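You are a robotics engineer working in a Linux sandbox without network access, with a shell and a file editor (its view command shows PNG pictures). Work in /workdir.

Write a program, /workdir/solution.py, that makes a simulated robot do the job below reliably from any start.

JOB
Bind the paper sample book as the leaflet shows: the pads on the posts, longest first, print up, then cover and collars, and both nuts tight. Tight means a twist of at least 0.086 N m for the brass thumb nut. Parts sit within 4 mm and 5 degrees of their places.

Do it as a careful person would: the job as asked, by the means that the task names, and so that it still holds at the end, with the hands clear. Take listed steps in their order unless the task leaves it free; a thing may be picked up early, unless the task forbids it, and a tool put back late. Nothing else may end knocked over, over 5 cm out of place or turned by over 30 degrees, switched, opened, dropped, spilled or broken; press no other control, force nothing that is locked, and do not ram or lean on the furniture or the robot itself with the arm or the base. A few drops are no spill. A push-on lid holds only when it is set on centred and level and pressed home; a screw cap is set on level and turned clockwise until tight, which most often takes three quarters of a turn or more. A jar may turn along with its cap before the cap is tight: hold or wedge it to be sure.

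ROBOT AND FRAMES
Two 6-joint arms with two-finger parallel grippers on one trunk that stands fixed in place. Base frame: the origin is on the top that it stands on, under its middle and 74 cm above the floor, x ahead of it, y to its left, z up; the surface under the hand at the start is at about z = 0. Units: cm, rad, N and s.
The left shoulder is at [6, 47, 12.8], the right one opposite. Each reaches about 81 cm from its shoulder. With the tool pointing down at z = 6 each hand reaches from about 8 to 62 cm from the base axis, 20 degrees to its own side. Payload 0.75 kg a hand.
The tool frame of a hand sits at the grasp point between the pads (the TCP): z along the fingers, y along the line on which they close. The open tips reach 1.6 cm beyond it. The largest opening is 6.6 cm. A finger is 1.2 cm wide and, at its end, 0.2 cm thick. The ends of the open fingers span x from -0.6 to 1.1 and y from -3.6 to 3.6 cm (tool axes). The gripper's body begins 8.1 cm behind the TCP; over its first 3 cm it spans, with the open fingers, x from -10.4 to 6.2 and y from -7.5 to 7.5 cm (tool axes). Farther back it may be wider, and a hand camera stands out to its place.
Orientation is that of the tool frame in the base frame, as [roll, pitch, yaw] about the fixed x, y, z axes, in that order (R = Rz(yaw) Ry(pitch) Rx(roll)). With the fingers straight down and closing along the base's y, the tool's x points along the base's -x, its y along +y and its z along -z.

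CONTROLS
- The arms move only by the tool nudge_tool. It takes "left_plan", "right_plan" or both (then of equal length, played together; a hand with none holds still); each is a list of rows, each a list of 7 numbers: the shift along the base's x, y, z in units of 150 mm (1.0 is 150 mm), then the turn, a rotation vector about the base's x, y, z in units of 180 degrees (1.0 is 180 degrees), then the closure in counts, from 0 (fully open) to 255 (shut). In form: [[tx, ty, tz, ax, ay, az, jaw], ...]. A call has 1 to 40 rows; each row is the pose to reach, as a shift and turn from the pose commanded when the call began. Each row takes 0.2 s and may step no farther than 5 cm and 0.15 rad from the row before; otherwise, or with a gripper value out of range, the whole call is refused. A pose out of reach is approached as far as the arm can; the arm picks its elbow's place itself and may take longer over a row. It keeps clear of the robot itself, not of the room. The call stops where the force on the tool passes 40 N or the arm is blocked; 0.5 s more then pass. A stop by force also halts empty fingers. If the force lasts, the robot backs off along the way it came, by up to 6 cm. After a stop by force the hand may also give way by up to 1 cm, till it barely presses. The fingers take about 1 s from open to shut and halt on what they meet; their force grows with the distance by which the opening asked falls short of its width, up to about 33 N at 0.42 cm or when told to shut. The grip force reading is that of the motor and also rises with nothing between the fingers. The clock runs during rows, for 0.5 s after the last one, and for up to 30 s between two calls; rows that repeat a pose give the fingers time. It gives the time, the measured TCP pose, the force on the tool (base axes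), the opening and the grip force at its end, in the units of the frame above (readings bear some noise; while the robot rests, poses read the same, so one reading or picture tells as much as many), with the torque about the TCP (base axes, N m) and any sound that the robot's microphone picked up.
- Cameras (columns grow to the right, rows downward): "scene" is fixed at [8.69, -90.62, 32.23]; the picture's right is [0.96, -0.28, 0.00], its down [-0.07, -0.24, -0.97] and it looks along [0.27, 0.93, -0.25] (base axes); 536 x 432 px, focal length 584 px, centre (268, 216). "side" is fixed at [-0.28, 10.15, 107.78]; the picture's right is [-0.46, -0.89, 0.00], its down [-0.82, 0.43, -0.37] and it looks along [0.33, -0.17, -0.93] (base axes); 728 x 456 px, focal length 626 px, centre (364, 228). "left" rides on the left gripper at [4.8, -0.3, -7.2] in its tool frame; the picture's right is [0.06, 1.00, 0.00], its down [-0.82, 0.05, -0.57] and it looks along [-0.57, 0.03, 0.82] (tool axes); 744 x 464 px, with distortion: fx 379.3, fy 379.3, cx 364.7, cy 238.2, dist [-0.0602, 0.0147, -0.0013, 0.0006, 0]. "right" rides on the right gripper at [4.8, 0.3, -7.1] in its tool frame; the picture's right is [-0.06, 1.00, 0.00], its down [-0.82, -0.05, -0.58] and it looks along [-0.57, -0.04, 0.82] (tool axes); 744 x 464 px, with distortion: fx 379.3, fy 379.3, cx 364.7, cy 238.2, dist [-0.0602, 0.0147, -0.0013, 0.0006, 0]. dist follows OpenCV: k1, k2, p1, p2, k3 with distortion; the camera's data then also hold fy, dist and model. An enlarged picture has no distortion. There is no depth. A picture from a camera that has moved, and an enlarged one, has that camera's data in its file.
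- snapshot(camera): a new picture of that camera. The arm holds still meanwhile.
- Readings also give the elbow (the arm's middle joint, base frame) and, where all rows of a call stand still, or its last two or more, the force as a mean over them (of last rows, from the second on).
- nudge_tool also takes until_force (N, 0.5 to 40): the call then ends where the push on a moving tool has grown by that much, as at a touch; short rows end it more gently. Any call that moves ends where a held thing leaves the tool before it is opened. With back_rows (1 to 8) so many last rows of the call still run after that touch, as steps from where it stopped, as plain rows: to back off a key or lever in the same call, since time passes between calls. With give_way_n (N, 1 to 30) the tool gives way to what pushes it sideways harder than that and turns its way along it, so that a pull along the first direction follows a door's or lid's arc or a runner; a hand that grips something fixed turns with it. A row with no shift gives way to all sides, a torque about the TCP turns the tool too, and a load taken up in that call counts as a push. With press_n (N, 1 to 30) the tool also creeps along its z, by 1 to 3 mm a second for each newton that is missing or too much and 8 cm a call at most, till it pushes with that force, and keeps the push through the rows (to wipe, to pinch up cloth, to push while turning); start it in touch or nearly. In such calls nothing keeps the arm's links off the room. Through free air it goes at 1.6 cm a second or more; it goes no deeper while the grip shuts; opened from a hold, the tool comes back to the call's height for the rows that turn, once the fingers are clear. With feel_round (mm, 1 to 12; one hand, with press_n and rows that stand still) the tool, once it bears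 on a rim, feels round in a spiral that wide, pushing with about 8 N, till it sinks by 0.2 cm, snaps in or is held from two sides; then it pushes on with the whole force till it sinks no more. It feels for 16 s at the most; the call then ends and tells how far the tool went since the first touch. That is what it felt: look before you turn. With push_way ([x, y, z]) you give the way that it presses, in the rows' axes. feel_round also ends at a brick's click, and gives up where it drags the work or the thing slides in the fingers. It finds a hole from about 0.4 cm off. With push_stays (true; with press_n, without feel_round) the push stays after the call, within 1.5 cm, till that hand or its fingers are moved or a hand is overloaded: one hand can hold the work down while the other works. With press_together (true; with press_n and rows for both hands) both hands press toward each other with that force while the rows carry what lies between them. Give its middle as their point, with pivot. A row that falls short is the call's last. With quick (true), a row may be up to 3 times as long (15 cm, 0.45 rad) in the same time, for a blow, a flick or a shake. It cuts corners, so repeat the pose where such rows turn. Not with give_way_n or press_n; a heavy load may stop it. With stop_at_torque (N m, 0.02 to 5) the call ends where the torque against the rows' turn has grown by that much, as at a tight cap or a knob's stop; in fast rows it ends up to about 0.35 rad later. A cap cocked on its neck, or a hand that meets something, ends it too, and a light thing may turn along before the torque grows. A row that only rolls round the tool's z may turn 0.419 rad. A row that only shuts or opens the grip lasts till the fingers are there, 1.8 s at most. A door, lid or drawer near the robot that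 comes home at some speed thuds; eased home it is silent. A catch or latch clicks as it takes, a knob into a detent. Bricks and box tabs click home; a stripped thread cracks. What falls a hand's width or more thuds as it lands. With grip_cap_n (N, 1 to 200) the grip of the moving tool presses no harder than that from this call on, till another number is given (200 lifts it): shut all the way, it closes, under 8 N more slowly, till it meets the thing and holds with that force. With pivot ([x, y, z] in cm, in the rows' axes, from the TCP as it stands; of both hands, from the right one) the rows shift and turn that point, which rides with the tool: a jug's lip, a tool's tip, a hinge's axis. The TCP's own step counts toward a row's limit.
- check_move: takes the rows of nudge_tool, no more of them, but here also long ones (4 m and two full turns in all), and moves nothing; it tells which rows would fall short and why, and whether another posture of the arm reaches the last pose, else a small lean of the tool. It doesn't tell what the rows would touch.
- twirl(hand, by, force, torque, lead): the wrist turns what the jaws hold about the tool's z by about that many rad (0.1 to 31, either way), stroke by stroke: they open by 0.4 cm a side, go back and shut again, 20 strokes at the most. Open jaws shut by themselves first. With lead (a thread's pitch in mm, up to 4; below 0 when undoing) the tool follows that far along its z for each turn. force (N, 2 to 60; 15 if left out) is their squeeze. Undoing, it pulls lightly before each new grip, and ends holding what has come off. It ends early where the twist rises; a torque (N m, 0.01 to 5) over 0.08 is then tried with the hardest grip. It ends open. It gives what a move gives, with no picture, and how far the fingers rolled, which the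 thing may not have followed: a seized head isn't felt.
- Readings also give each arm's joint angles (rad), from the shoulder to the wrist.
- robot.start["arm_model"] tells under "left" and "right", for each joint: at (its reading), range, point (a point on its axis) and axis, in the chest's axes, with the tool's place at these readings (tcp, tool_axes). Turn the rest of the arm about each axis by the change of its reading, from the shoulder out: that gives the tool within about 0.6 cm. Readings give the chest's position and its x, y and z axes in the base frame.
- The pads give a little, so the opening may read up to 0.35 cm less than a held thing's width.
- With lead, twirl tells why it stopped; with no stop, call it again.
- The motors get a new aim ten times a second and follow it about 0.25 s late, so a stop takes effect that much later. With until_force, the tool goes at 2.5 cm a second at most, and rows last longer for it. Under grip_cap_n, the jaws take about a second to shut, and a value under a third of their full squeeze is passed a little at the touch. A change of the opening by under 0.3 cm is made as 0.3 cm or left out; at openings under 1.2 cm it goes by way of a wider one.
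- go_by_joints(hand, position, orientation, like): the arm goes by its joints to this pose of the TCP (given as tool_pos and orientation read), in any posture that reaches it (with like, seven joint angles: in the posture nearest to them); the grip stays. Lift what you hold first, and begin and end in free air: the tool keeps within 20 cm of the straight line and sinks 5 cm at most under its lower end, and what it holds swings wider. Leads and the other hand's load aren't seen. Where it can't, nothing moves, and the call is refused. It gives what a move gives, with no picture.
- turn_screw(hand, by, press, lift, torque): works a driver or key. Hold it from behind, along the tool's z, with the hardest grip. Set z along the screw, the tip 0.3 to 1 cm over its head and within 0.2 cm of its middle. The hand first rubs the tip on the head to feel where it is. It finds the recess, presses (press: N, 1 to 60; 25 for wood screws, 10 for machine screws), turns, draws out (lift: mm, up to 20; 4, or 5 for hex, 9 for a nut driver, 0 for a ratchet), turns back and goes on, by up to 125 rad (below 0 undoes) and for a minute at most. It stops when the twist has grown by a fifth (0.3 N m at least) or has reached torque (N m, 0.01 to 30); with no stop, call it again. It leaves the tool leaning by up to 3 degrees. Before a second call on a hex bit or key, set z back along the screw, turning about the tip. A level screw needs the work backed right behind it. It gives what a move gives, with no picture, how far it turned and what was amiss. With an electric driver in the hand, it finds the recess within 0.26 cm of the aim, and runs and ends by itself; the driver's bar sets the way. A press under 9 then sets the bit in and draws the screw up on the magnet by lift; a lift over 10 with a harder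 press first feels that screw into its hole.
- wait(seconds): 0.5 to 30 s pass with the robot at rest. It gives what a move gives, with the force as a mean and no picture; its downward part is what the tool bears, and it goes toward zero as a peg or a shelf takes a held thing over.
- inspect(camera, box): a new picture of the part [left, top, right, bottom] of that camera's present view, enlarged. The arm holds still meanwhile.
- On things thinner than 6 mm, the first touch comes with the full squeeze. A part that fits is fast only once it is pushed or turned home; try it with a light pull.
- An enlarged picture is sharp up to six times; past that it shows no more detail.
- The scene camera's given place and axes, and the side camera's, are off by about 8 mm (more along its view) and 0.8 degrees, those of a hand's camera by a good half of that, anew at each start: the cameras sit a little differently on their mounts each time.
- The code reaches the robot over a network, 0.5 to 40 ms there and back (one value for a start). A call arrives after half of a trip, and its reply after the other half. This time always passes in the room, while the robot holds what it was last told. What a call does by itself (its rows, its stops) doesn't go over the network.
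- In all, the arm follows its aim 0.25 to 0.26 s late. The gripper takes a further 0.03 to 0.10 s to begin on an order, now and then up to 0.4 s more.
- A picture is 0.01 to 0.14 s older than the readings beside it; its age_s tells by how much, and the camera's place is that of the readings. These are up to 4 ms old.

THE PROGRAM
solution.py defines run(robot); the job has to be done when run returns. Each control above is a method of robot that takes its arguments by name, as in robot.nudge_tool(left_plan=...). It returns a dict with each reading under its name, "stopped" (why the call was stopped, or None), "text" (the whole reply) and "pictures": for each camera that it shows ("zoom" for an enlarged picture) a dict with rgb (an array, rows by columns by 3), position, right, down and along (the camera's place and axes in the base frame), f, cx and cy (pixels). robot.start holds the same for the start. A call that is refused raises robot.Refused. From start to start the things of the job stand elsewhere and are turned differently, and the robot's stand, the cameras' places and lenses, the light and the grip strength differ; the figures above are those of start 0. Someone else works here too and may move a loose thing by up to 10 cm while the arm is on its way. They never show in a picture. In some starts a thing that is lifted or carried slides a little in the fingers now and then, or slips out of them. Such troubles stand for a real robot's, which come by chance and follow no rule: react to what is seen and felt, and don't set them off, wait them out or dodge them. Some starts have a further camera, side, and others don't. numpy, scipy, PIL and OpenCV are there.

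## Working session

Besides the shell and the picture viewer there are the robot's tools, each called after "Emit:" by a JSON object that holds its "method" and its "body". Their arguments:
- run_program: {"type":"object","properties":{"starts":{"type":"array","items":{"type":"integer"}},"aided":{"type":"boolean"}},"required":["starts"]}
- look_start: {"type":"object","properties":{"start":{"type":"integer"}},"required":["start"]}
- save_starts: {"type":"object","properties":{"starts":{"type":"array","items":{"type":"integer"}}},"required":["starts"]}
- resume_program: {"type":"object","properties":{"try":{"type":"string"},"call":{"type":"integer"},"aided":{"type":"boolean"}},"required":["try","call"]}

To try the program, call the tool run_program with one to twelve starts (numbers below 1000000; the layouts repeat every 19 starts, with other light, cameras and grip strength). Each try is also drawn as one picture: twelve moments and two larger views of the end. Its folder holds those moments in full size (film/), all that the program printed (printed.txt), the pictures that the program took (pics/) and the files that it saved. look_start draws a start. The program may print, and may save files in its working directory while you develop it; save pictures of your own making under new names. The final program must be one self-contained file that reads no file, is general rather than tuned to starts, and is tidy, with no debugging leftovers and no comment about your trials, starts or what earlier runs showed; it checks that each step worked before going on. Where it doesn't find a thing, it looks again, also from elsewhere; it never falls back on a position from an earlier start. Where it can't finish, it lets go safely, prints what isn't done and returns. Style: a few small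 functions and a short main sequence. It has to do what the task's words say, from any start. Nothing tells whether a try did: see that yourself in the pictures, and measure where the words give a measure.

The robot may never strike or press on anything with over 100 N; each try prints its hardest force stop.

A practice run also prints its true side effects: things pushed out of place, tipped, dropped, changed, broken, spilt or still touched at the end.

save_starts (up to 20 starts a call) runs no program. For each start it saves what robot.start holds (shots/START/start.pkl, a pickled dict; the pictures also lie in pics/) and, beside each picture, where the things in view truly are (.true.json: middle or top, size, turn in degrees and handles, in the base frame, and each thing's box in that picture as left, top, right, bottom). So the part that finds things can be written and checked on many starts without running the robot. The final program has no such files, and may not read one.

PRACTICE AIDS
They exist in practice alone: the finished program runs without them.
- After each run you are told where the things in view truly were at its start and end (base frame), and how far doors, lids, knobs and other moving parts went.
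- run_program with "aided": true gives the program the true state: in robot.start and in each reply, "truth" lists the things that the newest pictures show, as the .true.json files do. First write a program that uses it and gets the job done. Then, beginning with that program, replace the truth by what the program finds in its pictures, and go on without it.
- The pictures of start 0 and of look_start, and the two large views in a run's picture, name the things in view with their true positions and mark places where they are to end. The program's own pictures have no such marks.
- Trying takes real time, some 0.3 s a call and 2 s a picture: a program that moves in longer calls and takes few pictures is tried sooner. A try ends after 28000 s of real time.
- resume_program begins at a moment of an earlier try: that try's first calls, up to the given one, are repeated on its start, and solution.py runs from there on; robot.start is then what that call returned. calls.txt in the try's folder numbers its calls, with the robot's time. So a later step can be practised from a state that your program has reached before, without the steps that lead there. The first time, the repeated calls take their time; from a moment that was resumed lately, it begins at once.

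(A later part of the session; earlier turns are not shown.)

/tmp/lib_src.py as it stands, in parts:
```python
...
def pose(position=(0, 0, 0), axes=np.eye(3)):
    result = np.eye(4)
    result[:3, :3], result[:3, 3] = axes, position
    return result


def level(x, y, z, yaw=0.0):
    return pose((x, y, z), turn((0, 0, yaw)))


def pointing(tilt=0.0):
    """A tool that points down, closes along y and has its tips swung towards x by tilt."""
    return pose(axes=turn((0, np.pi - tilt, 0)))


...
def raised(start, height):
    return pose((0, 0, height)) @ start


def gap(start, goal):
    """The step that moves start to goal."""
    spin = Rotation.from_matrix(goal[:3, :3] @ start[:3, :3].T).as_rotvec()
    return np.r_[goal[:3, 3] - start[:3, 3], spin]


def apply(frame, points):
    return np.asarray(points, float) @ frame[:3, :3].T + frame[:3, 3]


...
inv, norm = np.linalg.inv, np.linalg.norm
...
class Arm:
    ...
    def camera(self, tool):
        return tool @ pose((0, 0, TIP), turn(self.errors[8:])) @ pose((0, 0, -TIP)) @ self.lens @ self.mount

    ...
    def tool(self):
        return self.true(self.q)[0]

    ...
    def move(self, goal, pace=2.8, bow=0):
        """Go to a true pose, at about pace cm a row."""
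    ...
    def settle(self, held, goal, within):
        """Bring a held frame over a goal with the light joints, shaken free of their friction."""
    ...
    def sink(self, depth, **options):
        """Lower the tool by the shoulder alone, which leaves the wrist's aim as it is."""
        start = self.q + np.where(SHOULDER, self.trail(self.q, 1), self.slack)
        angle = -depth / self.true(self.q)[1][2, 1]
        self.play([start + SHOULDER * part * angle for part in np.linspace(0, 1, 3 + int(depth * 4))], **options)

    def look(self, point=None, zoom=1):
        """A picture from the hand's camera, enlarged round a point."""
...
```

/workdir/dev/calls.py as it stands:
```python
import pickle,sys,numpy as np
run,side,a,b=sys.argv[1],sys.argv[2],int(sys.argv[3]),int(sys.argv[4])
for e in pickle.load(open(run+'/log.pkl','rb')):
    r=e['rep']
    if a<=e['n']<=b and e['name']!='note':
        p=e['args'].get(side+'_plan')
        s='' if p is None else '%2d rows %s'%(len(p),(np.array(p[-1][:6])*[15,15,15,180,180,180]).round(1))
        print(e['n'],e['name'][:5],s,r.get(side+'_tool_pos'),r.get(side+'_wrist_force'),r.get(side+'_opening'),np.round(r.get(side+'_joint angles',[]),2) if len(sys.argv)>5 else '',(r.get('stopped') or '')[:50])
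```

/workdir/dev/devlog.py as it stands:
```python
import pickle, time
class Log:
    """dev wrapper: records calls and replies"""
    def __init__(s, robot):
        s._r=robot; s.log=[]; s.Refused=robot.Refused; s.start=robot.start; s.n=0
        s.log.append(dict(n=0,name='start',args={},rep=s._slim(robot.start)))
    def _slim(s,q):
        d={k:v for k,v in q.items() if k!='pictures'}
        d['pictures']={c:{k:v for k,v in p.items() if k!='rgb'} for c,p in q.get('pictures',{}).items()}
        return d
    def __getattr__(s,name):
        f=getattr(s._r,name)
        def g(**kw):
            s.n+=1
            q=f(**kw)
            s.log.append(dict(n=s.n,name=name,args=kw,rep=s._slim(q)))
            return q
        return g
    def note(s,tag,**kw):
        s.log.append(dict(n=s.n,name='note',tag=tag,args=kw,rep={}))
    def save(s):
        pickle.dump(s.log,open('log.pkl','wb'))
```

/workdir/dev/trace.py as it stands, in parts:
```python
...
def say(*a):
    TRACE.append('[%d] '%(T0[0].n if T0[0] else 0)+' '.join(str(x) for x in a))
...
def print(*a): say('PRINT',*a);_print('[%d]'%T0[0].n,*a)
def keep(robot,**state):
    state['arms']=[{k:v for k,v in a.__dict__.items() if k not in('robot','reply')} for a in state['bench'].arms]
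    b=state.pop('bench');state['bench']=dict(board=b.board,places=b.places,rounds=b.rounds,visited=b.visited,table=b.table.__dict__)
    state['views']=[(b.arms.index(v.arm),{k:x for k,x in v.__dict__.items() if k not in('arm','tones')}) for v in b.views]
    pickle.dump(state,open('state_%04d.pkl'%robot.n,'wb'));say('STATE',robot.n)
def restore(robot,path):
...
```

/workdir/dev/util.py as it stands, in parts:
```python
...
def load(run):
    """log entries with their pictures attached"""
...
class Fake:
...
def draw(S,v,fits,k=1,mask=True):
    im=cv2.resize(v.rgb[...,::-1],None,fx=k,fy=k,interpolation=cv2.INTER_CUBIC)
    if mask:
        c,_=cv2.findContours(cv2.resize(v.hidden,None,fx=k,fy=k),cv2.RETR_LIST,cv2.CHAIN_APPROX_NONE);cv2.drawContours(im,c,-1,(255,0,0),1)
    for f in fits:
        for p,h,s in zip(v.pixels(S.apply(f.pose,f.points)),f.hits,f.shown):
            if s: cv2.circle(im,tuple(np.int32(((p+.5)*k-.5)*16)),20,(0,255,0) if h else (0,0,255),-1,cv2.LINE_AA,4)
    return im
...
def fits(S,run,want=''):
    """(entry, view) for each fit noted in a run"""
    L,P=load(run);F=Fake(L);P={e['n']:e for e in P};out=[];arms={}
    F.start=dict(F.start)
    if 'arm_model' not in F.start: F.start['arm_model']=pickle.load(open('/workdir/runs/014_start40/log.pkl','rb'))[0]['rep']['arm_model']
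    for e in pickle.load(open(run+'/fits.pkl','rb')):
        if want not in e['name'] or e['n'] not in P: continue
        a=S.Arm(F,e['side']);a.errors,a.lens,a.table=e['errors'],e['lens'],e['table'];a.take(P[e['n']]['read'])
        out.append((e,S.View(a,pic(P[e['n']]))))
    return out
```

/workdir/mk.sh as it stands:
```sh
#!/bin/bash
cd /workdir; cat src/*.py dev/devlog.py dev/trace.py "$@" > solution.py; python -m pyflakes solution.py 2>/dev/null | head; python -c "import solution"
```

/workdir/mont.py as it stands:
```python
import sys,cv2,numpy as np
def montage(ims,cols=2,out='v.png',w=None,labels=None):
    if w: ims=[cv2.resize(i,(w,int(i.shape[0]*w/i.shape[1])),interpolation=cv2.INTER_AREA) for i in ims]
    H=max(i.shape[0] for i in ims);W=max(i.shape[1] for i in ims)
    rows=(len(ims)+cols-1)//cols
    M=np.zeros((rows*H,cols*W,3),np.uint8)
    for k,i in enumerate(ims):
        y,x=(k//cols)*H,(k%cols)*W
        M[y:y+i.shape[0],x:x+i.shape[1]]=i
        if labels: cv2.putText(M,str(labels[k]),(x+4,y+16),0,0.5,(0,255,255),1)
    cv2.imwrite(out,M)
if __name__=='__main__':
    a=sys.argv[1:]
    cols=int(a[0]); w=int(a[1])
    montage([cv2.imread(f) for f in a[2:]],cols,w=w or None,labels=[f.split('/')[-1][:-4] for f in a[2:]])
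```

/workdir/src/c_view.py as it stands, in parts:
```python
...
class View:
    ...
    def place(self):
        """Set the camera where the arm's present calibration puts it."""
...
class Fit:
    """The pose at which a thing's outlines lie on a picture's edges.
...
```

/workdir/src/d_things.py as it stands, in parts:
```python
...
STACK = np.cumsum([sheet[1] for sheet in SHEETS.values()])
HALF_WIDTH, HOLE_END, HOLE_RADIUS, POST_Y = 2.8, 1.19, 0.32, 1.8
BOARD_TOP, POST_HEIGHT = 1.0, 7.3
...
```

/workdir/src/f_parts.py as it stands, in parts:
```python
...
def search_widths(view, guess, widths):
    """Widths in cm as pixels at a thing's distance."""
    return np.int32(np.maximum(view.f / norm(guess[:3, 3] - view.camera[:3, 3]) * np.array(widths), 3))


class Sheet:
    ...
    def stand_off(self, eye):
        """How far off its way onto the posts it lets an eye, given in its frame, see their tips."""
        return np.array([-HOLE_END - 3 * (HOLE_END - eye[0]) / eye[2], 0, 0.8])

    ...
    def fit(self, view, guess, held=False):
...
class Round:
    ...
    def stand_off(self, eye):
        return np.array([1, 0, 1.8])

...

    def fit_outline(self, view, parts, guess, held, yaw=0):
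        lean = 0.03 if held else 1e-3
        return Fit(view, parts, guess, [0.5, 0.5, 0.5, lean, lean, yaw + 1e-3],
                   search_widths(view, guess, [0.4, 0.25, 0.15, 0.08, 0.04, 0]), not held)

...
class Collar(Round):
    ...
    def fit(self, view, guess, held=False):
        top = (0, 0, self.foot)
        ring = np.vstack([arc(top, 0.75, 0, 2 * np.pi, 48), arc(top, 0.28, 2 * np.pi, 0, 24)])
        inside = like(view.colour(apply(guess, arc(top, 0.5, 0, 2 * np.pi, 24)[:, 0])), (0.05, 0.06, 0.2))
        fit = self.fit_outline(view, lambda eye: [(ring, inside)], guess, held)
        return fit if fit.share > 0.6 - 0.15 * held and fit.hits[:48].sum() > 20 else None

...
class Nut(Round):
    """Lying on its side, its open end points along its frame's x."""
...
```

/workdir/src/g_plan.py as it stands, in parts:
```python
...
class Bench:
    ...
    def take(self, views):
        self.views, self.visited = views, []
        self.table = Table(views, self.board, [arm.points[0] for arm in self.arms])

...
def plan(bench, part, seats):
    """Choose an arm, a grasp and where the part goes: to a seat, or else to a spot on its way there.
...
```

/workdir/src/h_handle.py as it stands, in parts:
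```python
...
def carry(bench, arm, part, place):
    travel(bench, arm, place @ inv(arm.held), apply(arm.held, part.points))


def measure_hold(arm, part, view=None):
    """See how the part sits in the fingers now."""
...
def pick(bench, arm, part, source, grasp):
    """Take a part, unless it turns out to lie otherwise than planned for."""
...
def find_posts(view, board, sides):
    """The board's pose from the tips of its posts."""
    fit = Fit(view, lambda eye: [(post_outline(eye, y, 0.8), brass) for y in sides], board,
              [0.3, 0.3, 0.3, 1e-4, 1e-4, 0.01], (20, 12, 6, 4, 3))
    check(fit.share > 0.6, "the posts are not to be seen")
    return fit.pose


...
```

Emit:
{"method": "resume_program", "body": {"try": "runs/014_start40", "call": 425}}

```text
start 40: the program ran to its end; ended at 748 s after 62 calls; force stops 0; side effects: none; picture: runs/016_start40/film.png
truly, at the start (base frame, cm): black sample pad middle [25.1, -32.0, 1.7], turned -109.0 degrees; purple sample pad middle [34.6, 53.7, 1.7], turned -97.0 degrees; blue sample pad middle [32.4, 36.6, 1.7], turned -97.0 degrees; teal sample pad middle [30.6, -15.7, 1.7], turned -109.0 degrees; green sample pad middle [33.5, 45.2, 1.7], turned -97.0 degrees; yellow sample pad middle [33.3, -7.5, 1.7], turned -109.0 degrees; orange sample pad middle [27.9, -23.9, 1.7], turned -109.0 degrees; red sample pad middle [31.3, 28.1, 1.7], turned -97.0 degrees; pink sample pad middle [47.7, 34.2, 1.7], turned -92.0 degrees; leather cover middle [47.4, 25.7, 1.7], turned -92.0 degrees; steel collar middle [20.1, 3.0, 0.3], turned -12.0 degrees; steel collar middle [43.0, 0.6, 0.3], turned -57.0 degrees; brass thumb nut middle [44.9, -21.1, 0.7], turned 88.0 degrees; brass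 thumb nut middle [29.7, 0.6, 0.6], turned -164.0 degrees; back board middle [31.3, 10.0, 4.4], turned -90.0 degrees; leaflet middle [63.6, 5.9, 13.3], turned -93.0 degrees
truly, at the end (base frame, cm): black sample pad middle [31.7, 10.0, 1.3], turned -90.0 degrees; purple sample pad middle [32.4, 9.9, 1.9], turned -89.0 degrees; blue sample pad middle [33.2, 9.9, 2.5], turned -89.0 degrees; teal sample pad middle [34.0, 10.1, 3.1], turned -90.0 degrees; green sample pad middle [34.7, 10.1, 3.7], turned -90.0 degrees; yellow sample pad middle [35.4, 9.9, 4.3], turned -89.0 degrees; orange sample pad middle [36.1, 9.9, 4.9], turned -89.0 degrees; red sample pad middle [36.9, 10.1, 5.5], turned -91.0 degrees; pink sample pad middle [37.7, 9.9, 6.1], turned -88.0 degrees; leather cover middle [38.5, 10.0, 6.6], turned -90.0 degrees; steel collar middle [40.5, 11.9, 7.2], turned 69.0 degrees; steel collar middle [40.5, 8.3, 7.2], turned -70.0 degrees; brass thumb nut middle [44.9, -21.1, 0.7], turned 88.0 degrees; brass thumb nut middle [29.7, 0.6, 0.6], turned -164.0 degrees; back board middle [31.3, 10.0, 4.4], turned -90.0 degrees; leaflet middle [63.6, 5.9, 13.3], turned -93.0 degrees
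[62] collars done
```

```bash
cd /workdir && cp runs/016_start40/state_0062.pkl st40_collars.pkl; cat runs/016_start40/trace.txt | cut -c1-150; tail -2 runs/016_start40/calls.txt; python -c "
import numpy as np
np.set_printoptions(precision=1,suppress=True,linewidth=200)
m=np.load('runs/016_start40/moves.npy');print(m*[1,10,10,10,57,57,57,1])"; python mont.py 3 500 $(ls runs/016_start40/*.jpg | tail -6)
```

```text
[0] PLAN collar left from [20.2  3.   0.3] -90.0 tilt 0.0 to [40.7 11.7  7.2] 0.0 True
[4]   examine0 ok 1.00 [-0.2  1.   1.5] [0. 0. 0.] at [20.23  2.85  0.45]
[6]   fit ok 0.99 [-0.  -0.7 -0.4] [0. 0. 0.] at [20.23  2.78  0.41]
[8]   press [1.6 1.3 0.1] [-0.  -0.3 -0. ] [0.6, -1.8, 10.0]
[9]   grip 255 1.35 [20.31  2.81  1.72]
[11]   held ok 0.74 [ 1.  -0.7  0.1] [-0.   0.1 -0. ] at [20.45  2.61  4.27]
[14]   held ok 0.88 [0. 0. 0.] [ 0.  -0.2 -0. ] at [41.84 11.56 11.08]
[14]   posts ok 1.00 [ 0.  -0.3  0.4] [ 0. -0. -0.] at [40.67  9.91  1.05]
[26]   settle False [-0.4  0.5 -1.1] [-0.7 -0.3  0. ]
[27]   sink [40.51 11.72  9.77] [0.7, -0.8, 2.1]
[28]   sink [40.51 11.78  9.3 ] [0.1, 0.3, 1.8]
[29]   sink [40.49 11.76  8.84] [-0.1, -0.7, 3.8]
[30]   held ok 0.64 [ 0.5  0.  -0.1] [ 0.  0. -0.] at [40.62 11.79  7.57]
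[31]   press [-0.4  0.4 -1.4] [ 0.1 -0.1 -0. ] [8.0, -8.2, 0.8]
[36]   fit ok 0.86 [-0.3  0.7 -0.3] [0. 0. 0.] at [40.63 11.82  7.17]
[36] PLAN collar left from [43.2  0.5  0.3] 15.0 tilt 24.0 to [40.7  8.1  7.2] 0.0 True
[40]   examine0 ok 1.00 [-1.3  0.1  0.1] [ 0.  0. -0.] at [43.12  0.51  0.31]
[42]   fit ok 1.00 [-0.1 -0.  -0.2] [ 0.  0. -0.] at [43.11  0.51  0.29]
[45]   press [ 0.  -0.3  1.2] [-0.1  0.1 -0.1] [-8.1, 14.7, 6.6]
[46]   grip 255 1.3 [42.54  0.43  1.79]
[48]   held ok 0.81 [-1.   0.5  0.7] [-0.4  0.5 -0. ] at [42.89  0.41  3.95]
[51]   held ok 0.81 [-0.1  0.   0.1] [ 0.   0.1 -0. ] at [41.61  8.25 11.06]
[51]   posts ok 1.00 [-0.4  0.5 -0.2] [-0. -0. -0.] at [40.62  9.96  1.02]
[54]   settle True [ 0.3 -0.  -0.5] [-0.2 -0.4 -0.1]
[55]   sink [40.11  8.18  9.97] [1.1, -1.7, 2.0]
[56]   sink [40.06  8.13  9.27] [-3.0, 5.7, -0.2]
[57]   held ok 0.68 [ 0.1  0.  -0.1] [ 0.  -0.1  0. ] at [40.56  8.21  7.82]
[58]   press [-0.   0.2 -0.5] [ 0.   0.  -0.3] [4.9, -8.6, -1.2]
[62]   fit ok 0.83 [ 0.1  1.1 -0.6] [-0.  0. -0.] at [40.68  8.22  7.18]
[62] STATE 62
[62] PRINT collars done
486 748.4 s nudge_tool
487 748.4 s inspect
[[ 1.  -1.3  0.7 18.  -1.3  2.5  0.6 11.9]
 [ 2.  -0.5 -1.5  4.5 -0.7  0.1 -0.7 10.6]
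 [ 5.   0.2  0.2 -0.8  0.1 -0.2  0.1  3.7]
 [ 7.  -0.7  1.4 -1.3  0.4  0.3  0.1  3.3]
 [ 8.   1.6  1.3  0.1 -0.  -0.3 -0.   1.7]
 [10.   1.3 -1.7 -1.8  0.1 -0.2  0.1  5.7]
 [12.   0.2 -3.5  3.3 -0.7  0.1 -0.1 12. ]
 [13.   1.5 -1.9  2.5  1.3 -0.8 -0.1 12.1]
 [15.   0.8 -2.1 -1.1  0.2  0.1  0.3 11.5]
 [16.  -0.7  0.4  0.2  0.1  0.1  0.5 10.3]
 [31.  -0.4  0.4 -1.4  0.1 -0.1 -0.   8.7]
 [33.  -0.2  0.4 -0.7  0.2  0.2 -0.1 11.6]
 [34.   0.1 -0.1 -0.5 -0.   0.  -0.  12.1]
 [35.  -0.1  1.1  0.4  0.3  0.1 -0.4 13.9]
 [37.  -1.9  0.1 -2.2  0.3 -0.1 -0.1 12.2]
 [38.  -1.7 -0.4 -1.8  0.1 -0.1  0.1  9.9]
 [41.   2.   1.7 -1.   0.2 -0.2  0.5  3.7]
 [43.   0.1  0.4 -1.5  0.1  0.3 -0.2  3.3]
 [44.  -0.4 -0.2  1.   0.4 -0.8 -0.5  1.7]
 [45.   0.  -0.3  1.2 -0.1  0.1 -0.1  1.7]
 [47.  -1.2 -1.4 -4.5 -0.1  0.5 -0.1  5.8]
 [49.  -0.9 -2.6 -1.3 -0.5  0.4  0.1 12.2]
 [50.  -0.2  1.3  2.  -0.6  0.2  0.1 12.3]
 [52.   0.4  0.1  2.7 -0.3 -0.2 -0.1 11.6]
 [53.  -1.2  0.5  1.5  0.1  0.  -0.1 10.4]
 [58.  -0.   0.2 -0.5  0.   0.  -0.3  8.8]
 [60.  -0.6 -0.8  0.7 -0.1  0.2 -0.  11.8]
 [61.   0.2 -1.3 -1.6 -0.1  0.   0.2 13.9]]
```

View /workdir/v.png

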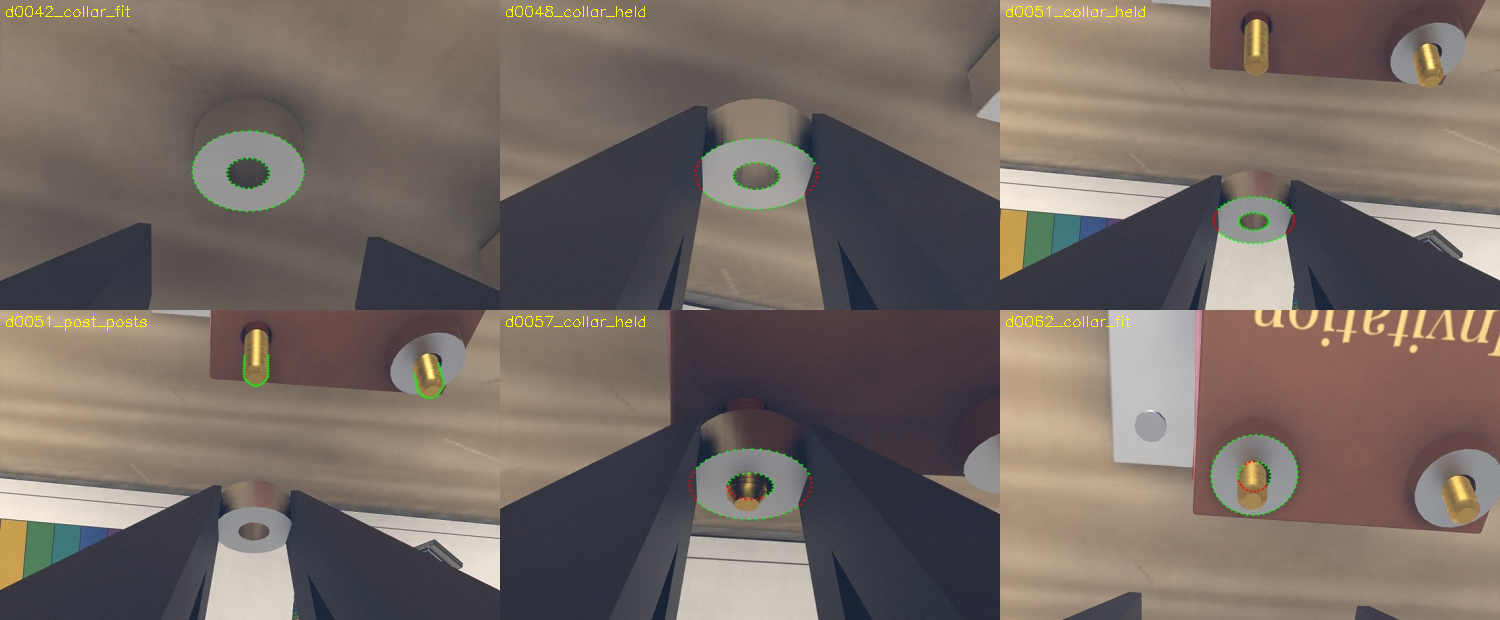

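```bash
cd /workdir && python dev/calls.py runs/016_start40 left 16 27 | cut -c1-120; cat > dev/test4.py <<'E'

def main(robot):
    bench,st=restore(robot,'/workdir/st40_collars.pkl')
    seats=[pose((0,y,STACK[-1]+1.2)) for y in (-POST_Y,POST_Y)]
    part=Nut();part.place=level(29.7,0.6,0.6)
    arm, source, first, last, target, direct = plan(bench, part, seats)
    assert pick(bench, arm, part, source, first)
    seat = inv(bench.board) @ target
    above = raised(seat, POST_HEIGHT + part.foot + 0.4 - seat[2, 3])
    aside = part.stand_off(arm.camera(inv(arm.held))[:3, 3])
    carry(bench, arm, part, bench.board @ above @ pose(aside))
    view = arm.look(apply(bench.board @ above, 0.6 * aside), 2)
    measure_hold(arm, part, view)
    bench.board = find_posts(view, bench.board, (-POST_Y, POST_Y))
    start = bench.board @ above
    arm.move(raised(start, 1.2) @ inv(arm.held), 1)
    arm.move(start @ inv(arm.held), 0.7)
    arm.settle(arm.held, start, 0.03)
    say('held',arm.held.round(3))
    keep(robot,bench=bench)
    for k in range(4):
        arm.sink(0.3)
        say('nut',(arm.tool@arm.held)[:3,3].round(2))
    measure_hold(arm,part)
    keep(robot,bench=bench)
E
./mk.sh dev/test4.py
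```

```text
16 nudge  4 rows [ 0.1  0.3 -1.1 -0.1 -0.1 -0.2] [40.7, 11.82, 10.44] [6.4, -7.9, 1.0] 1.35  
17 nudge  7 rows [ 0.1 -0.   0.  -0.1 -0.2 -0.5] [40.8, 11.83, 10.36] [3.4, -3.5, -2.1] 1.35  
18 nudge  7 rows [-0.  -0.  -0.  -0.1  0.1  0.1] [40.81, 11.82, 10.4] [2.5, -3.0, -1.3] 1.35  
19 nudge  7 rows [-0.  -0.  -0.  -0.1  0.1  0.2] [40.71, 11.81, 10.47] [3.2, -3.6, 0.2] 1.35  
20 nudge  7 rows [ 0.1 -0.   0.  -0.1 -0.2  0. ] [40.8, 11.79, 10.51] [3.7, -4.9, -0.3] 1.35  
21 nudge  7 rows [-0.   0.  -0.   0.   0.1 -0.1] [40.73, 11.81, 10.48] [3.1, -3.6, -1.0] 1.35  
22 nudge  7 rows [ 0.  -0.   0.  -0.  -0.1  0. ] [40.77, 11.86, 10.54] [1.6, -2.3, -1.0] 1.35  
23 nudge  7 rows [-0.  -0.1 -0.  -0.2  0.  -0.1] [40.77, 11.76, 10.57] [2.1, -2.8, -1.5] 1.35  
24 nudge  7 rows [-0.   0.  -0.2  0.  -0.   0. ] [40.79, 11.65, 10.63] [0.9, -0.9, -0.9] 1.35  
25 nudge  7 rows [-0.   0.1 -0.2  0.3  0.   0. ] [40.74, 11.86, 10.28] [4.4, -5.0, -0.5] 1.35  
26 nudge  7 rows [ 0.  -0.1  0.  -0.2 -0.  -0. ] [40.72, 11.84, 10.3] [0.1, 0.3, -1.9] 1.35  
27 nudge  5 rows [-0.1  0.1 -2.   1.7  1.6 -0. ] [40.71, 11.81, 9.84] [0.7, -0.8, 2.1] 1.35  
```

Emit:
{"method": "resume_program", "body": {"try": "runs/016_start40", "call": 487}}

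```text
start 40: the program crashed; ended at 767 s after 15 calls; force stops 0; side effects: wj book nut is still touched; picture: runs/017_start40/film.png
truly, at the start (base frame, cm): black sample pad middle [25.1, -32.0, 1.7], turned -109.0 degrees; purple sample pad middle [34.6, 53.7, 1.7], turned -97.0 degrees; blue sample pad middle [32.4, 36.6, 1.7], turned -97.0 degrees; teal sample pad middle [30.6, -15.7, 1.7], turned -109.0 degrees; green sample pad middle [33.5, 45.2, 1.7], turned -97.0 degrees; yellow sample pad middle [33.3, -7.5, 1.7], turned -109.0 degrees; orange sample pad middle [27.9, -23.9, 1.7], turned -109.0 degrees; red sample pad middle [31.3, 28.1, 1.7], turned -97.0 degrees; pink sample pad middle [47.7, 34.2, 1.7], turned -92.0 degrees; leather cover middle [47.4, 25.7, 1.7], turned -92.0 degrees; steel collar middle [20.1, 3.0, 0.3], turned -12.0 degrees; steel collar middle [43.0, 0.6, 0.3], turned -57.0 degrees; brass thumb nut middle [44.9, -21.1, 0.7], turned 88.0 degrees; brass thumb nut middle [29.7, 0.6, 0.6], turned -164.0 degrees; back board middle [31.3, 10.0, 4.4], turned -90.0 degrees; leaflet middle [63.6, 5.9, 13.3], turned -93.0 degrees
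truly, at the end (base frame, cm): black sample pad middle [31.7, 10.0, 1.3], turned -90.0 degrees; purple sample pad middle [32.4, 9.9, 1.9], turned -89.0 degrees; blue sample pad middle [33.2, 9.9, 2.5], turned -89.0 degrees; teal sample pad middle [34.0, 10.1, 3.1], turned -90.0 degrees; green sample pad middle [34.7, 10.1, 3.7], turned -90.0 degrees; yellow sample pad middle [35.4, 9.9, 4.3], turned -89.0 degrees; orange sample pad middle [36.1, 9.9, 4.9], turned -89.0 degrees; red sample pad middle [36.9, 10.1, 5.5], turned -91.0 degrees; pink sample pad middle [37.7, 9.9, 6.1], turned -88.0 degrees; leather cover middle [38.5, 10.0, 6.6], turned -90.0 degrees; steel collar middle [40.5, 11.9, 7.2], turned 69.0 degrees; steel collar middle [40.5, 8.3, 7.2], turned -70.0 degrees; brass thumb nut middle [44.9, -21.1, 0.7], turned 88.0 degrees; brass thumb nut middle [41.6, 11.9, 11.0], turned -149.0 degrees; back board middle [31.3, 10.0, 4.4], turned -90.0 degrees; ribbed rest middle [47.6, 29.9, 0.7], turned -92.0 degrees
Traceback (most recent call last):
  File "solution.py", line 1167, in run
    try: (globals().get('main') or _run)(robot)
         ~~~~~~~~~~~~~~~~~~~~~~~~~~~~~~~^^^^^^^
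  File "solution.py", line 1182, in main
    measure_hold(arm, part, view)
    ~~~~~~~~~~~~^^^^^^^^^^^^^^^^^
  File "solution.py", line 955, in measure_hold
    check(fit, "it does not sit well in the fingers")
    ~~~~~^^^^^^^^^^^^^^^^^^^^^^^^^^^^^^^^^^^^^^^^^^^^
  File "solution.py", line 17, in check
    raise Mishap(trouble)
<run_path>.Mishap: it does not sit well in the fingers
```

```bash
cd /workdir && cat runs/017_start40/trace.txt | cut -c1-150; python mont.py 2 744 $(ls runs/017_start40/*.jpg | tail -4)
```

```text
[0] PLAN nut left from [29.7  0.6  0.6] -15.0 tilt 0.0 to [40.6 11.8  8.1] 0.0 True
[4]   examine0 ok 0.98 [-1.8 -0.6  2.4] [0. 0. 0.] at [29.82  0.44  0.84]
[6]   fit ok 1.00 [-0.2  0.  -0.4] [ 0. -0. -0.] at [29.8   0.45  0.8 ]
[8]   press [-0.6  0.8 -1.6] [ 0.2  0.  -0.1] [0.4, -0.6, 1.7]
[9]   grip 255 1.38 [29.83  0.54  1.62]
[11]   held ok 0.57 [ 0.2  1.  -0.1] [ 0.4 -0.9  0. ] at [29.94  0.49  4.89]
[15]   held BAD 0.53 [ 0.1 -0.  -0.2] [ 0.  -0.2  0. ] at [41.68 11.78 11.07]
```

View /workdir/v.png

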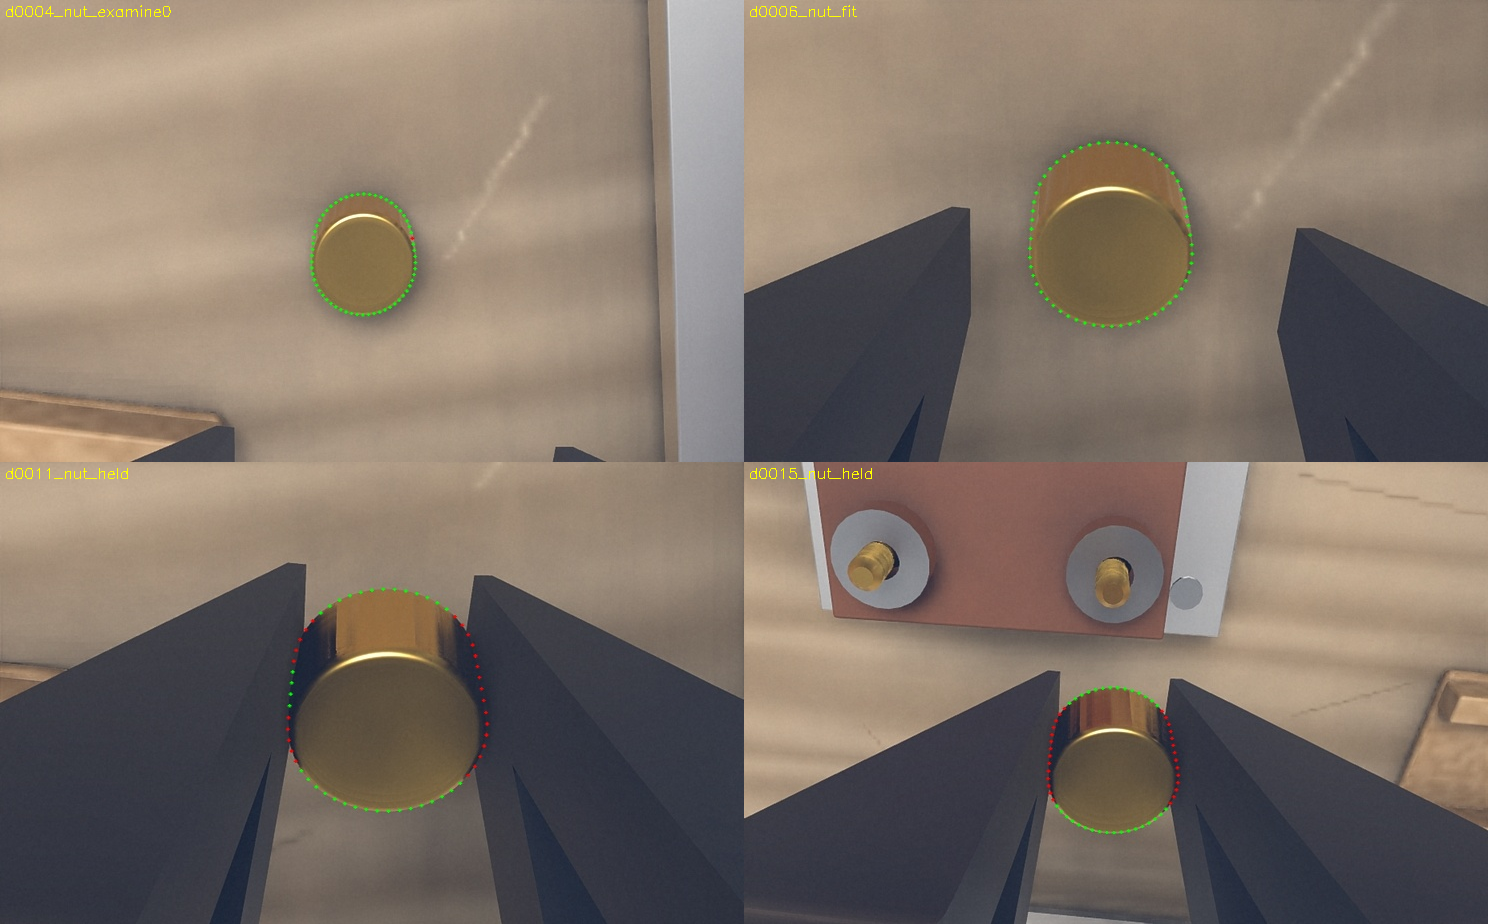

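```bash
cd /workdir && python - <<'E'
from dev.sub import sub
sub('src/f_parts.py','''[0.4, 0.25, 0.15, 0.08, 0.04, 0]), not held)''','''[0.4, 0.25, 0.15, 0.08, 0.04, 0]))''')
sub('src/f_parts.py','fit.share > 0.6 - 0.15 * held and fit.hits[:48].sum() > 20','fit.share > 0.55 and fit.hits[:48].sum() > 14')
E
cat > an37.py <<'E'
from dev.util import *
S=lib();ims=[]
for run in ('runs/016_start40','runs/017_start40'):
  for e,v in fits(S,run,'held'):
    part=S.Nut() if 'nut' in e['name'] else S.Collar()
    f=part.fit(v,e['guess'][0],True)
    print(e['n'],e['name'],f and (round(f.share,2),f.shown.sum(),S.gap(e['pose'][0],f.pose)*[10,10,10,57,57,57],(S.inv(v.tool)@f.pose)[:3,3]))
    ims.append(cv2.resize(draw(S,v,[f] if f else []),None,fx=.5,fy=.5))
cv2.imwrite('v.png',np.vstack([np.hstack(ims[:4]),np.hstack(ims[4:8])]))
E
python an37.py; ./mk.sh dev/test4.py
```

```text
Traceback (most recent call last):
  File "/workdir/an37.py", line 4, in <module>
    for e,v in fits(S,run,'held'):
               ~~~~^^^^^^^^^^^^^^
  File "/workdir/dev/util.py", line 72, in fits
    out.append((e,S.View(a,pic(P[e['n']]))))
                  ~~~~~~^^^^^^^^^^^^^^^^^^
  File "/tmp/lib_src.py", line 328, in __init__
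    self.q = arm.solve(camera_pose(picture) @ inv(arm.mount), arm.q, arm.chain)
             ~~~~~~~~~^^^^^^^^^^^^^^^^^^^^^^^^^^^^^^^^^^^^^^^^^^^^^^^^^^^^^^^^^
  File "/tmp/lib_src.py", line 145, in solve
    frame, jacobian = (model or self.true)(q)
                      ~~~~~~~~~~~~~~~~~~~~^^^
  File "/tmp/lib_src.py", line 129, in chain
    for axis, point, angle in zip(self.axes, self.points, q - self.rest):
                                                          ~~^~~~~~~~~~~
TypeError: unsupported operand type(s) for -: 'NoneType' and 'float'
```

Emit:
{"method": "resume_program", "body": {"try": "runs/016_start40", "call": 487}}

```text
start 40: the program ran to its end; ended at 779 s after 24 calls; force stops 0; side effects: wj book nut is still touched; picture: runs/018_start40/film.png
truly, at the start (base frame, cm): black sample pad middle [25.1, -32.0, 1.7], turned -109.0 degrees; purple sample pad middle [34.6, 53.7, 1.7], turned -97.0 degrees; blue sample pad middle [32.4, 36.6, 1.7], turned -97.0 degrees; teal sample pad middle [30.6, -15.7, 1.7], turned -109.0 degrees; green sample pad middle [33.5, 45.2, 1.7], turned -97.0 degrees; yellow sample pad middle [33.3, -7.5, 1.7], turned -109.0 degrees; orange sample pad middle [27.9, -23.9, 1.7], turned -109.0 degrees; red sample pad middle [31.3, 28.1, 1.7], turned -97.0 degrees; pink sample pad middle [47.7, 34.2, 1.7], turned -92.0 degrees; leather cover middle [47.4, 25.7, 1.7], turned -92.0 degrees; steel collar middle [20.1, 3.0, 0.3], turned -12.0 degrees; steel collar middle [43.0, 0.6, 0.3], turned -57.0 degrees; brass thumb nut middle [44.9, -21.1, 0.7], turned 88.0 degrees; brass thumb nut middle [29.7, 0.6, 0.6], turned -164.0 degrees; back board middle [31.3, 10.0, 4.4], turned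 -90.0 degrees; leaflet middle [63.6, 5.9, 13.3], turned -93.0 degrees
truly, at the end (base frame, cm): black sample pad middle [31.7, 10.0, 1.3], turned -90.0 degrees; purple sample pad middle [32.4, 10.0, 1.9], turned -89.0 degrees; blue sample pad middle [33.2, 10.0, 2.5], turned -89.0 degrees; teal sample pad middle [34.0, 10.1, 3.1], turned -90.0 degrees; green sample pad middle [34.7, 10.1, 3.7], turned -90.0 degrees; yellow sample pad middle [35.5, 9.9, 4.3], turned -89.0 degrees; orange sample pad middle [36.2, 10.0, 4.9], turned -89.0 degrees; red sample pad middle [37.0, 10.1, 5.5], turned -91.0 degrees; pink sample pad middle [37.7, 9.9, 6.1], turned -88.0 degrees; leather cover middle [38.5, 10.1, 6.6], turned -90.0 degrees; steel collar middle [40.5, 11.9, 7.2], turned 69.0 degrees; steel collar middle [40.5, 8.3, 7.2], turned -70.0 degrees; brass thumb nut middle [44.9, -21.1, 0.7], turned 88.0 degrees; brass thumb nut middle [40.5, 11.9, 8.5], turned -152.0 degrees; back board middle [31.3, 10.1, 4.4], turned -90.0 degrees; ribbed rest middle [47.6, 29.9, 0.7], turned -92.0 degrees
```

```bash
cd /workdir && cat runs/018_start40/trace.txt | cut -c1-150|tail -24; tail -2 runs/018_start40/calls.txt; python mont.py 2 744 $(ls runs/018_start40/*.jpg | tail -2)
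python - <<'E'
from dev.sub import sub
sub('dev/util.py','''    F.start=dict(F.start)
    if 'arm_model' not in F.start: F.start['arm_model']=pickle.load(open('/workdir/runs/014_start40/log.pkl','rb'))[0]['rep']['arm_model']
''','''    F=Fake(pickle.load(open(sorted(glob.glob('/workdir/runs/*_'+run.split('_')[-1]+'/log.pkl'))[0],'rb')))
''')
E
python an37.py
```

```text
[0] PLAN nut left from [29.7  0.6  0.6] -15.0 tilt 0.0 to [40.6 11.8  8.1] 0.0 True
[4]   examine0 ok 0.97 [-1.7 -0.7  2.4] [0. 0. 0.] at [29.83  0.43  0.84]
[6]   fit ok 1.00 [-0.5 -0.2 -0.4] [ 0. -0. -0.] at [29.78  0.41  0.79]
[8]   press [ 0.1  1.6 -1.6] [0.1 0.  0. ] [1.4, -1.2, 8.5]
[9]   grip 255 1.38 [29.84  0.55  1.62]
[11]   held ok 1.00 [ 0.6  1.4 -0.1] [-0.7 -0.7 -0. ] at [29.83  0.49  4.77]
[15]   held ok 0.93 [ 0.1 -0.  -0.1] [ 0.2  0.1 -0. ] at [41.62 11.82 11.18]
[15]   posts ok 0.96 [ 0.2 -0.1 -0. ] [ 0.  0. -0.] at [40.64  9.95  1.02]
[19]   settle True [-0.1 -0.  -0.1] [ 0.2 -0.  -0.1]
[19] held [[-1.    -0.002  0.015 -0.014]
 [-0.002  1.     0.008 -0.002]
 [-0.015  0.008 -1.     0.85 ]
 [ 0.     0.     0.     1.   ]]
[19] STATE 19
[20]   sink [40.63 11.72  9.96] [0.0, -0.4, 2.0]
[20] nut [40.63 11.72  9.11]
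[21]   sink [40.67 11.71  9.8 ] [1.7, -0.9, 3.2]
[21] nut [40.67 11.71  8.95]
[22]   sink [40.61 11.72  9.49] [-0.8, 1.2, 4.7]
[22] nut [40.61 11.73  8.64]
[23]   sink [40.62 11.71  9.49] [-4.8, 3.1, 6.0]
[23] nut [40.62 11.72  8.64]
[24]   held ok 0.97 [-0.2  0.1  0.1] [-0.2 -0.3 -0. ] at [40.6  11.74  8.66]
[24] STATE 24
510 778.6 s nudge_tool
511 778.6 s inspect
11 collar_held (np.float64(0.78), np.int64(50), array([-0.011,  0.62 ,  0.948,  1.078, -0.44 ,  0.001]), array([-0.034,  0.013,  1.2  ]))
14 collar_held (np.float64(0.94), np.int64(50), array([-0.291, -0.039,  0.426,  0.073,  0.556,  0.   ]), array([-0.07 ,  0.012,  1.248]))
30 collar_held (np.float64(0.71), np.int64(49), array([-0.543, -0.012,  0.82 , -0.22 ,  0.879, -0.   ]), array([-0.094,  0.016,  1.216]))
48 collar_held (np.float64(1.0), np.int64(47), array([-2.333, -0.827,  1.776, -0.204,  1.453, -0.004]), array([ 0.279, -0.017,  1.256]))
51 collar_held (np.float64(1.0), np.int64(47), array([-1.796, -0.133,  1.25 ,  0.116,  1.027,  0.   ]), array([ 0.24 , -0.011,  1.314]))
57 collar_held (np.float64(0.83), np.int64(47), array([-2.168, -0.208,  1.504,  0.235,  1.237,  0.001]), array([ 0.257, -0.013,  1.29 ]))
11 nut_held (np.float64(1.0), np.int64(29), array([ 0.016, -0.   , -0.023, -0.649,  0.634, -0.005]), array([ 0.008, -0.001,  0.834]))
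15 nut_held (np.float64(1.0), np.int64(28), array([-0.025, -0.007,  0.052,  0.069,  0.08 ,  0.   ]), array([ 0.002, -0.002,  0.846]))
```

```bash
cd /workdir && cp runs/018_start40/state_0024.pkl st40_nut.pkl; python - <<'E'
from dev.sub import sub
sub('src/f_parts.py','''    def fit_outline(self, view, parts, guess, held, yaw=0):
        lean = 0.03 if held else 1e-3
        return Fit(view, parts, guess, [0.5, 0.5, 0.5, lean, lean, yaw + 1e-3],
                   search_widths(view, guess, [0.4, 0.25, 0.15, 0.08, 0.04, 0]))''','''    def fit_outline(self, view, parts, guess, held, yaw=0, fingers=True):
        lean = 0.03 if held else 1e-3
        return Fit(view, parts, guess, [0.5, 0.5, 0.5, lean, lean, yaw + 1e-3],
                   search_widths(view, guess, [0.4, 0.25, 0.15, 0.08, 0.04, 0]), fingers)''')
sub('src/f_parts.py','''[(ring, inside)], guess, held)''','''[(ring, inside)], guess, held, 0, not held)''')
sub('src/f_parts.py','fit.share > 0.55 and fit.hits[:48].sum() > 14','fit.share > 0.6 - 0.15 * held and fit.hits[:48].sum() > 20')
E
cat > dev/test5.py <<'E'

def main(robot):
    bench,st=restore(robot,'/workdir/st40_nut.pkl')
    arm=bench.arms[0];part=Nut();place=arm.tool@arm.held
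    for k in range(5):
        r=robot.twirl(hand='left',by=9.4,force=15,torque=0.11,lead=0.8);arm.take(r)
        say(r['text'] if k==0 else r['text'].split('chest axes')[1]);say(list(r) if k==0 else '',arm.tool[:3,3].round(2),np.degrees(gap(place@pointing(),arm.tool)[3:]).round(1),r['left_wrist_force'],r['left_opening'],r['time'])
        f=part.fit(arm.look(place[:3,3],3),place)
        if f: place=f.pose
E
./mk.sh dev/test5.py
```

```text
(no output)
```

Emit:
{"method": "resume_program", "body": {"try": "runs/018_start40", "call": 511}}

```text
start 40: the program ran to its end; ended at 1069 s after 10 calls; force stops 0; side effects: none; picture: runs/019_start40/film.png
truly, at the start (base frame, cm): black sample pad middle [25.1, -32.0, 1.7], turned -109.0 degrees; purple sample pad middle [34.6, 53.7, 1.7], turned -97.0 degrees; blue sample pad middle [32.4, 36.6, 1.7], turned -97.0 degrees; teal sample pad middle [30.6, -15.7, 1.7], turned -109.0 degrees; green sample pad middle [33.5, 45.2, 1.7], turned -97.0 degrees; yellow sample pad middle [33.3, -7.5, 1.7], turned -109.0 degrees; orange sample pad middle [27.9, -23.9, 1.7], turned -109.0 degrees; red sample pad middle [31.3, 28.1, 1.7], turned -97.0 degrees; pink sample pad middle [47.7, 34.2, 1.7], turned -92.0 degrees; leather cover middle [47.4, 25.7, 1.7], turned -92.0 degrees; steel collar middle [20.1, 3.0, 0.3], turned -12.0 degrees; steel collar middle [43.0, 0.6, 0.3], turned -57.0 degrees; brass thumb nut middle [44.9, -21.1, 0.7], turned 88.0 degrees; brass thumb nut middle [29.7, 0.6, 0.6], turned -164.0 degrees; back board middle [31.3, 10.0, 4.4], turned -90.0 degrees; leaflet middle [63.6, 5.9, 13.3], turned -93.0 degrees
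truly, at the end (base frame, cm): black sample pad middle [31.6, 10.0, 1.3], turned -90.0 degrees; purple sample pad middle [32.3, 10.0, 1.9], turned -89.0 degrees; blue sample pad middle [33.1, 10.0, 2.5], turned -89.0 degrees; teal sample pad middle [33.9, 10.1, 3.1], turned -90.0 degrees; green sample pad middle [34.6, 10.1, 3.7], turned -91.0 degrees; yellow sample pad middle [35.3, 10.0, 4.3], turned -90.0 degrees; orange sample pad middle [36.1, 10.1, 4.9], turned -90.0 degrees; red sample pad middle [36.9, 10.1, 5.5], turned -91.0 degrees; pink sample pad middle [37.7, 10.1, 6.1], turned -91.0 degrees; leather cover middle [38.4, 10.1, 6.6], turned -91.0 degrees; steel collar middle [40.4, 11.9, 7.2], turned 67.0 degrees; steel collar middle [40.5, 8.2, 7.2], turned -68.0 degrees; brass thumb nut middle [44.9, -21.1, 0.7], turned 88.0 degrees; brass thumb nut middle [40.5, 11.8, 8.3], turned 149.0 degrees; back board middle [31.3, 10.0, 4.4], turned -90.0 degrees; ribbed rest middle [47.6, 29.9, 0.7], turned -92.0 degrees
```

```bash
cd /workdir && cat runs/019_start40/trace.txt | cut -c1-400; python mont.py 3 500 $(ls runs/019_start40/*.jpg)
```

```text
[1] time: 843.5
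left_tool_pos: [40.99, 11.85, 10.6]
left_orientation: [-3.077, 0.019, -0.241]
left_wrist_force: [-0.6, 1.4, 0.0]
left_mean force: [-1.96, 1.75, -0.43]
left_moment: [0.13, 0.12, 0.02]
left_opening: 4.38
left_grip_force: 0.1
left_joint angles: [0.805, 0.559, 0.0, 1.166, -0.045, 1.468, -2.573]
left_elbow: [20.49, 31.9, 35.1]
right_tool_pos: [27.46, -40.82, 25.09]
right_orientation: [-3.07, 0.0, 3.035]
right_wrist_force: [0.0, -0.1, 0.2]
right_mean force: [-0.15, -0.03, -0.19]
right_moment: [-0.03, -0.02, 0.0]
right_opening: 6.6
right_grip_force: 0.0
right_joint angles: [0.339, -0.426, 0.0, 1.916, -0.065, 1.682, 0.436]
right_elbow: [-0.6, -49.31, 42.6]
chest position: [0.01, -0.02, 12.82]
chest axes: [[1.0, 0.0, 0.0], [0.0, 1.0, 0.0], [0.0, 0.0, 1.0]]
fingers rolled: 6.44
strokes: 6
[1] ['stopped', 'text', 'time', 'left_tool_pos', 'left_orientation', 'left_wrist_force', 'left_mean force', 'left_moment', 'left_opening', 'left_grip_force', 'left_joint angles', 'left_elbow', 'right_tool_pos', 'right_orientation', 'right_wrist_force', 'right_mean force', 'right_moment', 'right_opening', 'right_grip_force', 'right_joint angles', 'right_elbow', 'chest position', 'chest axes', 'fing
[2]   fit ok 0.92 [-0.8  0.7 -1.1] [0. 0. 0.] at [40.5  11.79  8.57]
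[3] : [[1.0, 0.0, 0.0001], [0.0, 1.0, 0.0], [-0.0001, 0.0, 1.0]]
fingers rolled: 7.61
strokes: 4
[3]  [40.77 11.81  9.25] [  1.9  -3.2 165.2] [4.2, -2.3, 5.8] 6.55 932.8
[4]   fit ok 0.90 [ 0.2 -2.3 -0.3] [ 0. -0.  0.] at [40.52 11.55  8.53]
[5] : [[1.0, 0.0, 0.0], [0.0, 1.0, 0.0], [0.0, 0.0, 1.0]]
fingers rolled: 3.246
strokes: 4
[5]  [40.7  11.75  9.93] [  2.2  -3.8 162.7] [-2.4, 2.9, 0.9] 6.6 1013.9
[6]   fit ok 0.85 [ 0.5  1.3 -0.9] [ 0. -0.  0.] at [40.56 11.68  8.44]
[7] : [[1.0, 0.0, 0.0], [0.0, 1.0, 0.0], [0.0, 0.0, 1.0]]
fingers rolled: 3.159
strokes: 3
stopped: the grip shut on nothing
[7]  [40.63 11.5  10.65] [   0.6    4.5 -136.3] [-0.5, 0.3, -0.3] 0.0 1066.5
[8]   fit ok 1.00 [-0.7  0.5 -0.6] [-0.  0.  0.] at [40.49 11.73  8.38]
[9] : [[1.0, 0.0, 0.0], [0.0, 1.0, 0.0], [0.0, 0.0, 1.0]]
fingers rolled: 0.0
strokes: 0
stopped: the jaws are shut, and hold nothing
[9]  [40.63 11.51 10.64] [   0.6    4.5 -136.3] [-0.8, -0.5, -0.6] 0.0 1068.6
[10]   fit ok 0.95 [ 0.1 -0.   0.2] [-0.  0.  0.] at [40.5  11.73  8.4 ]
```

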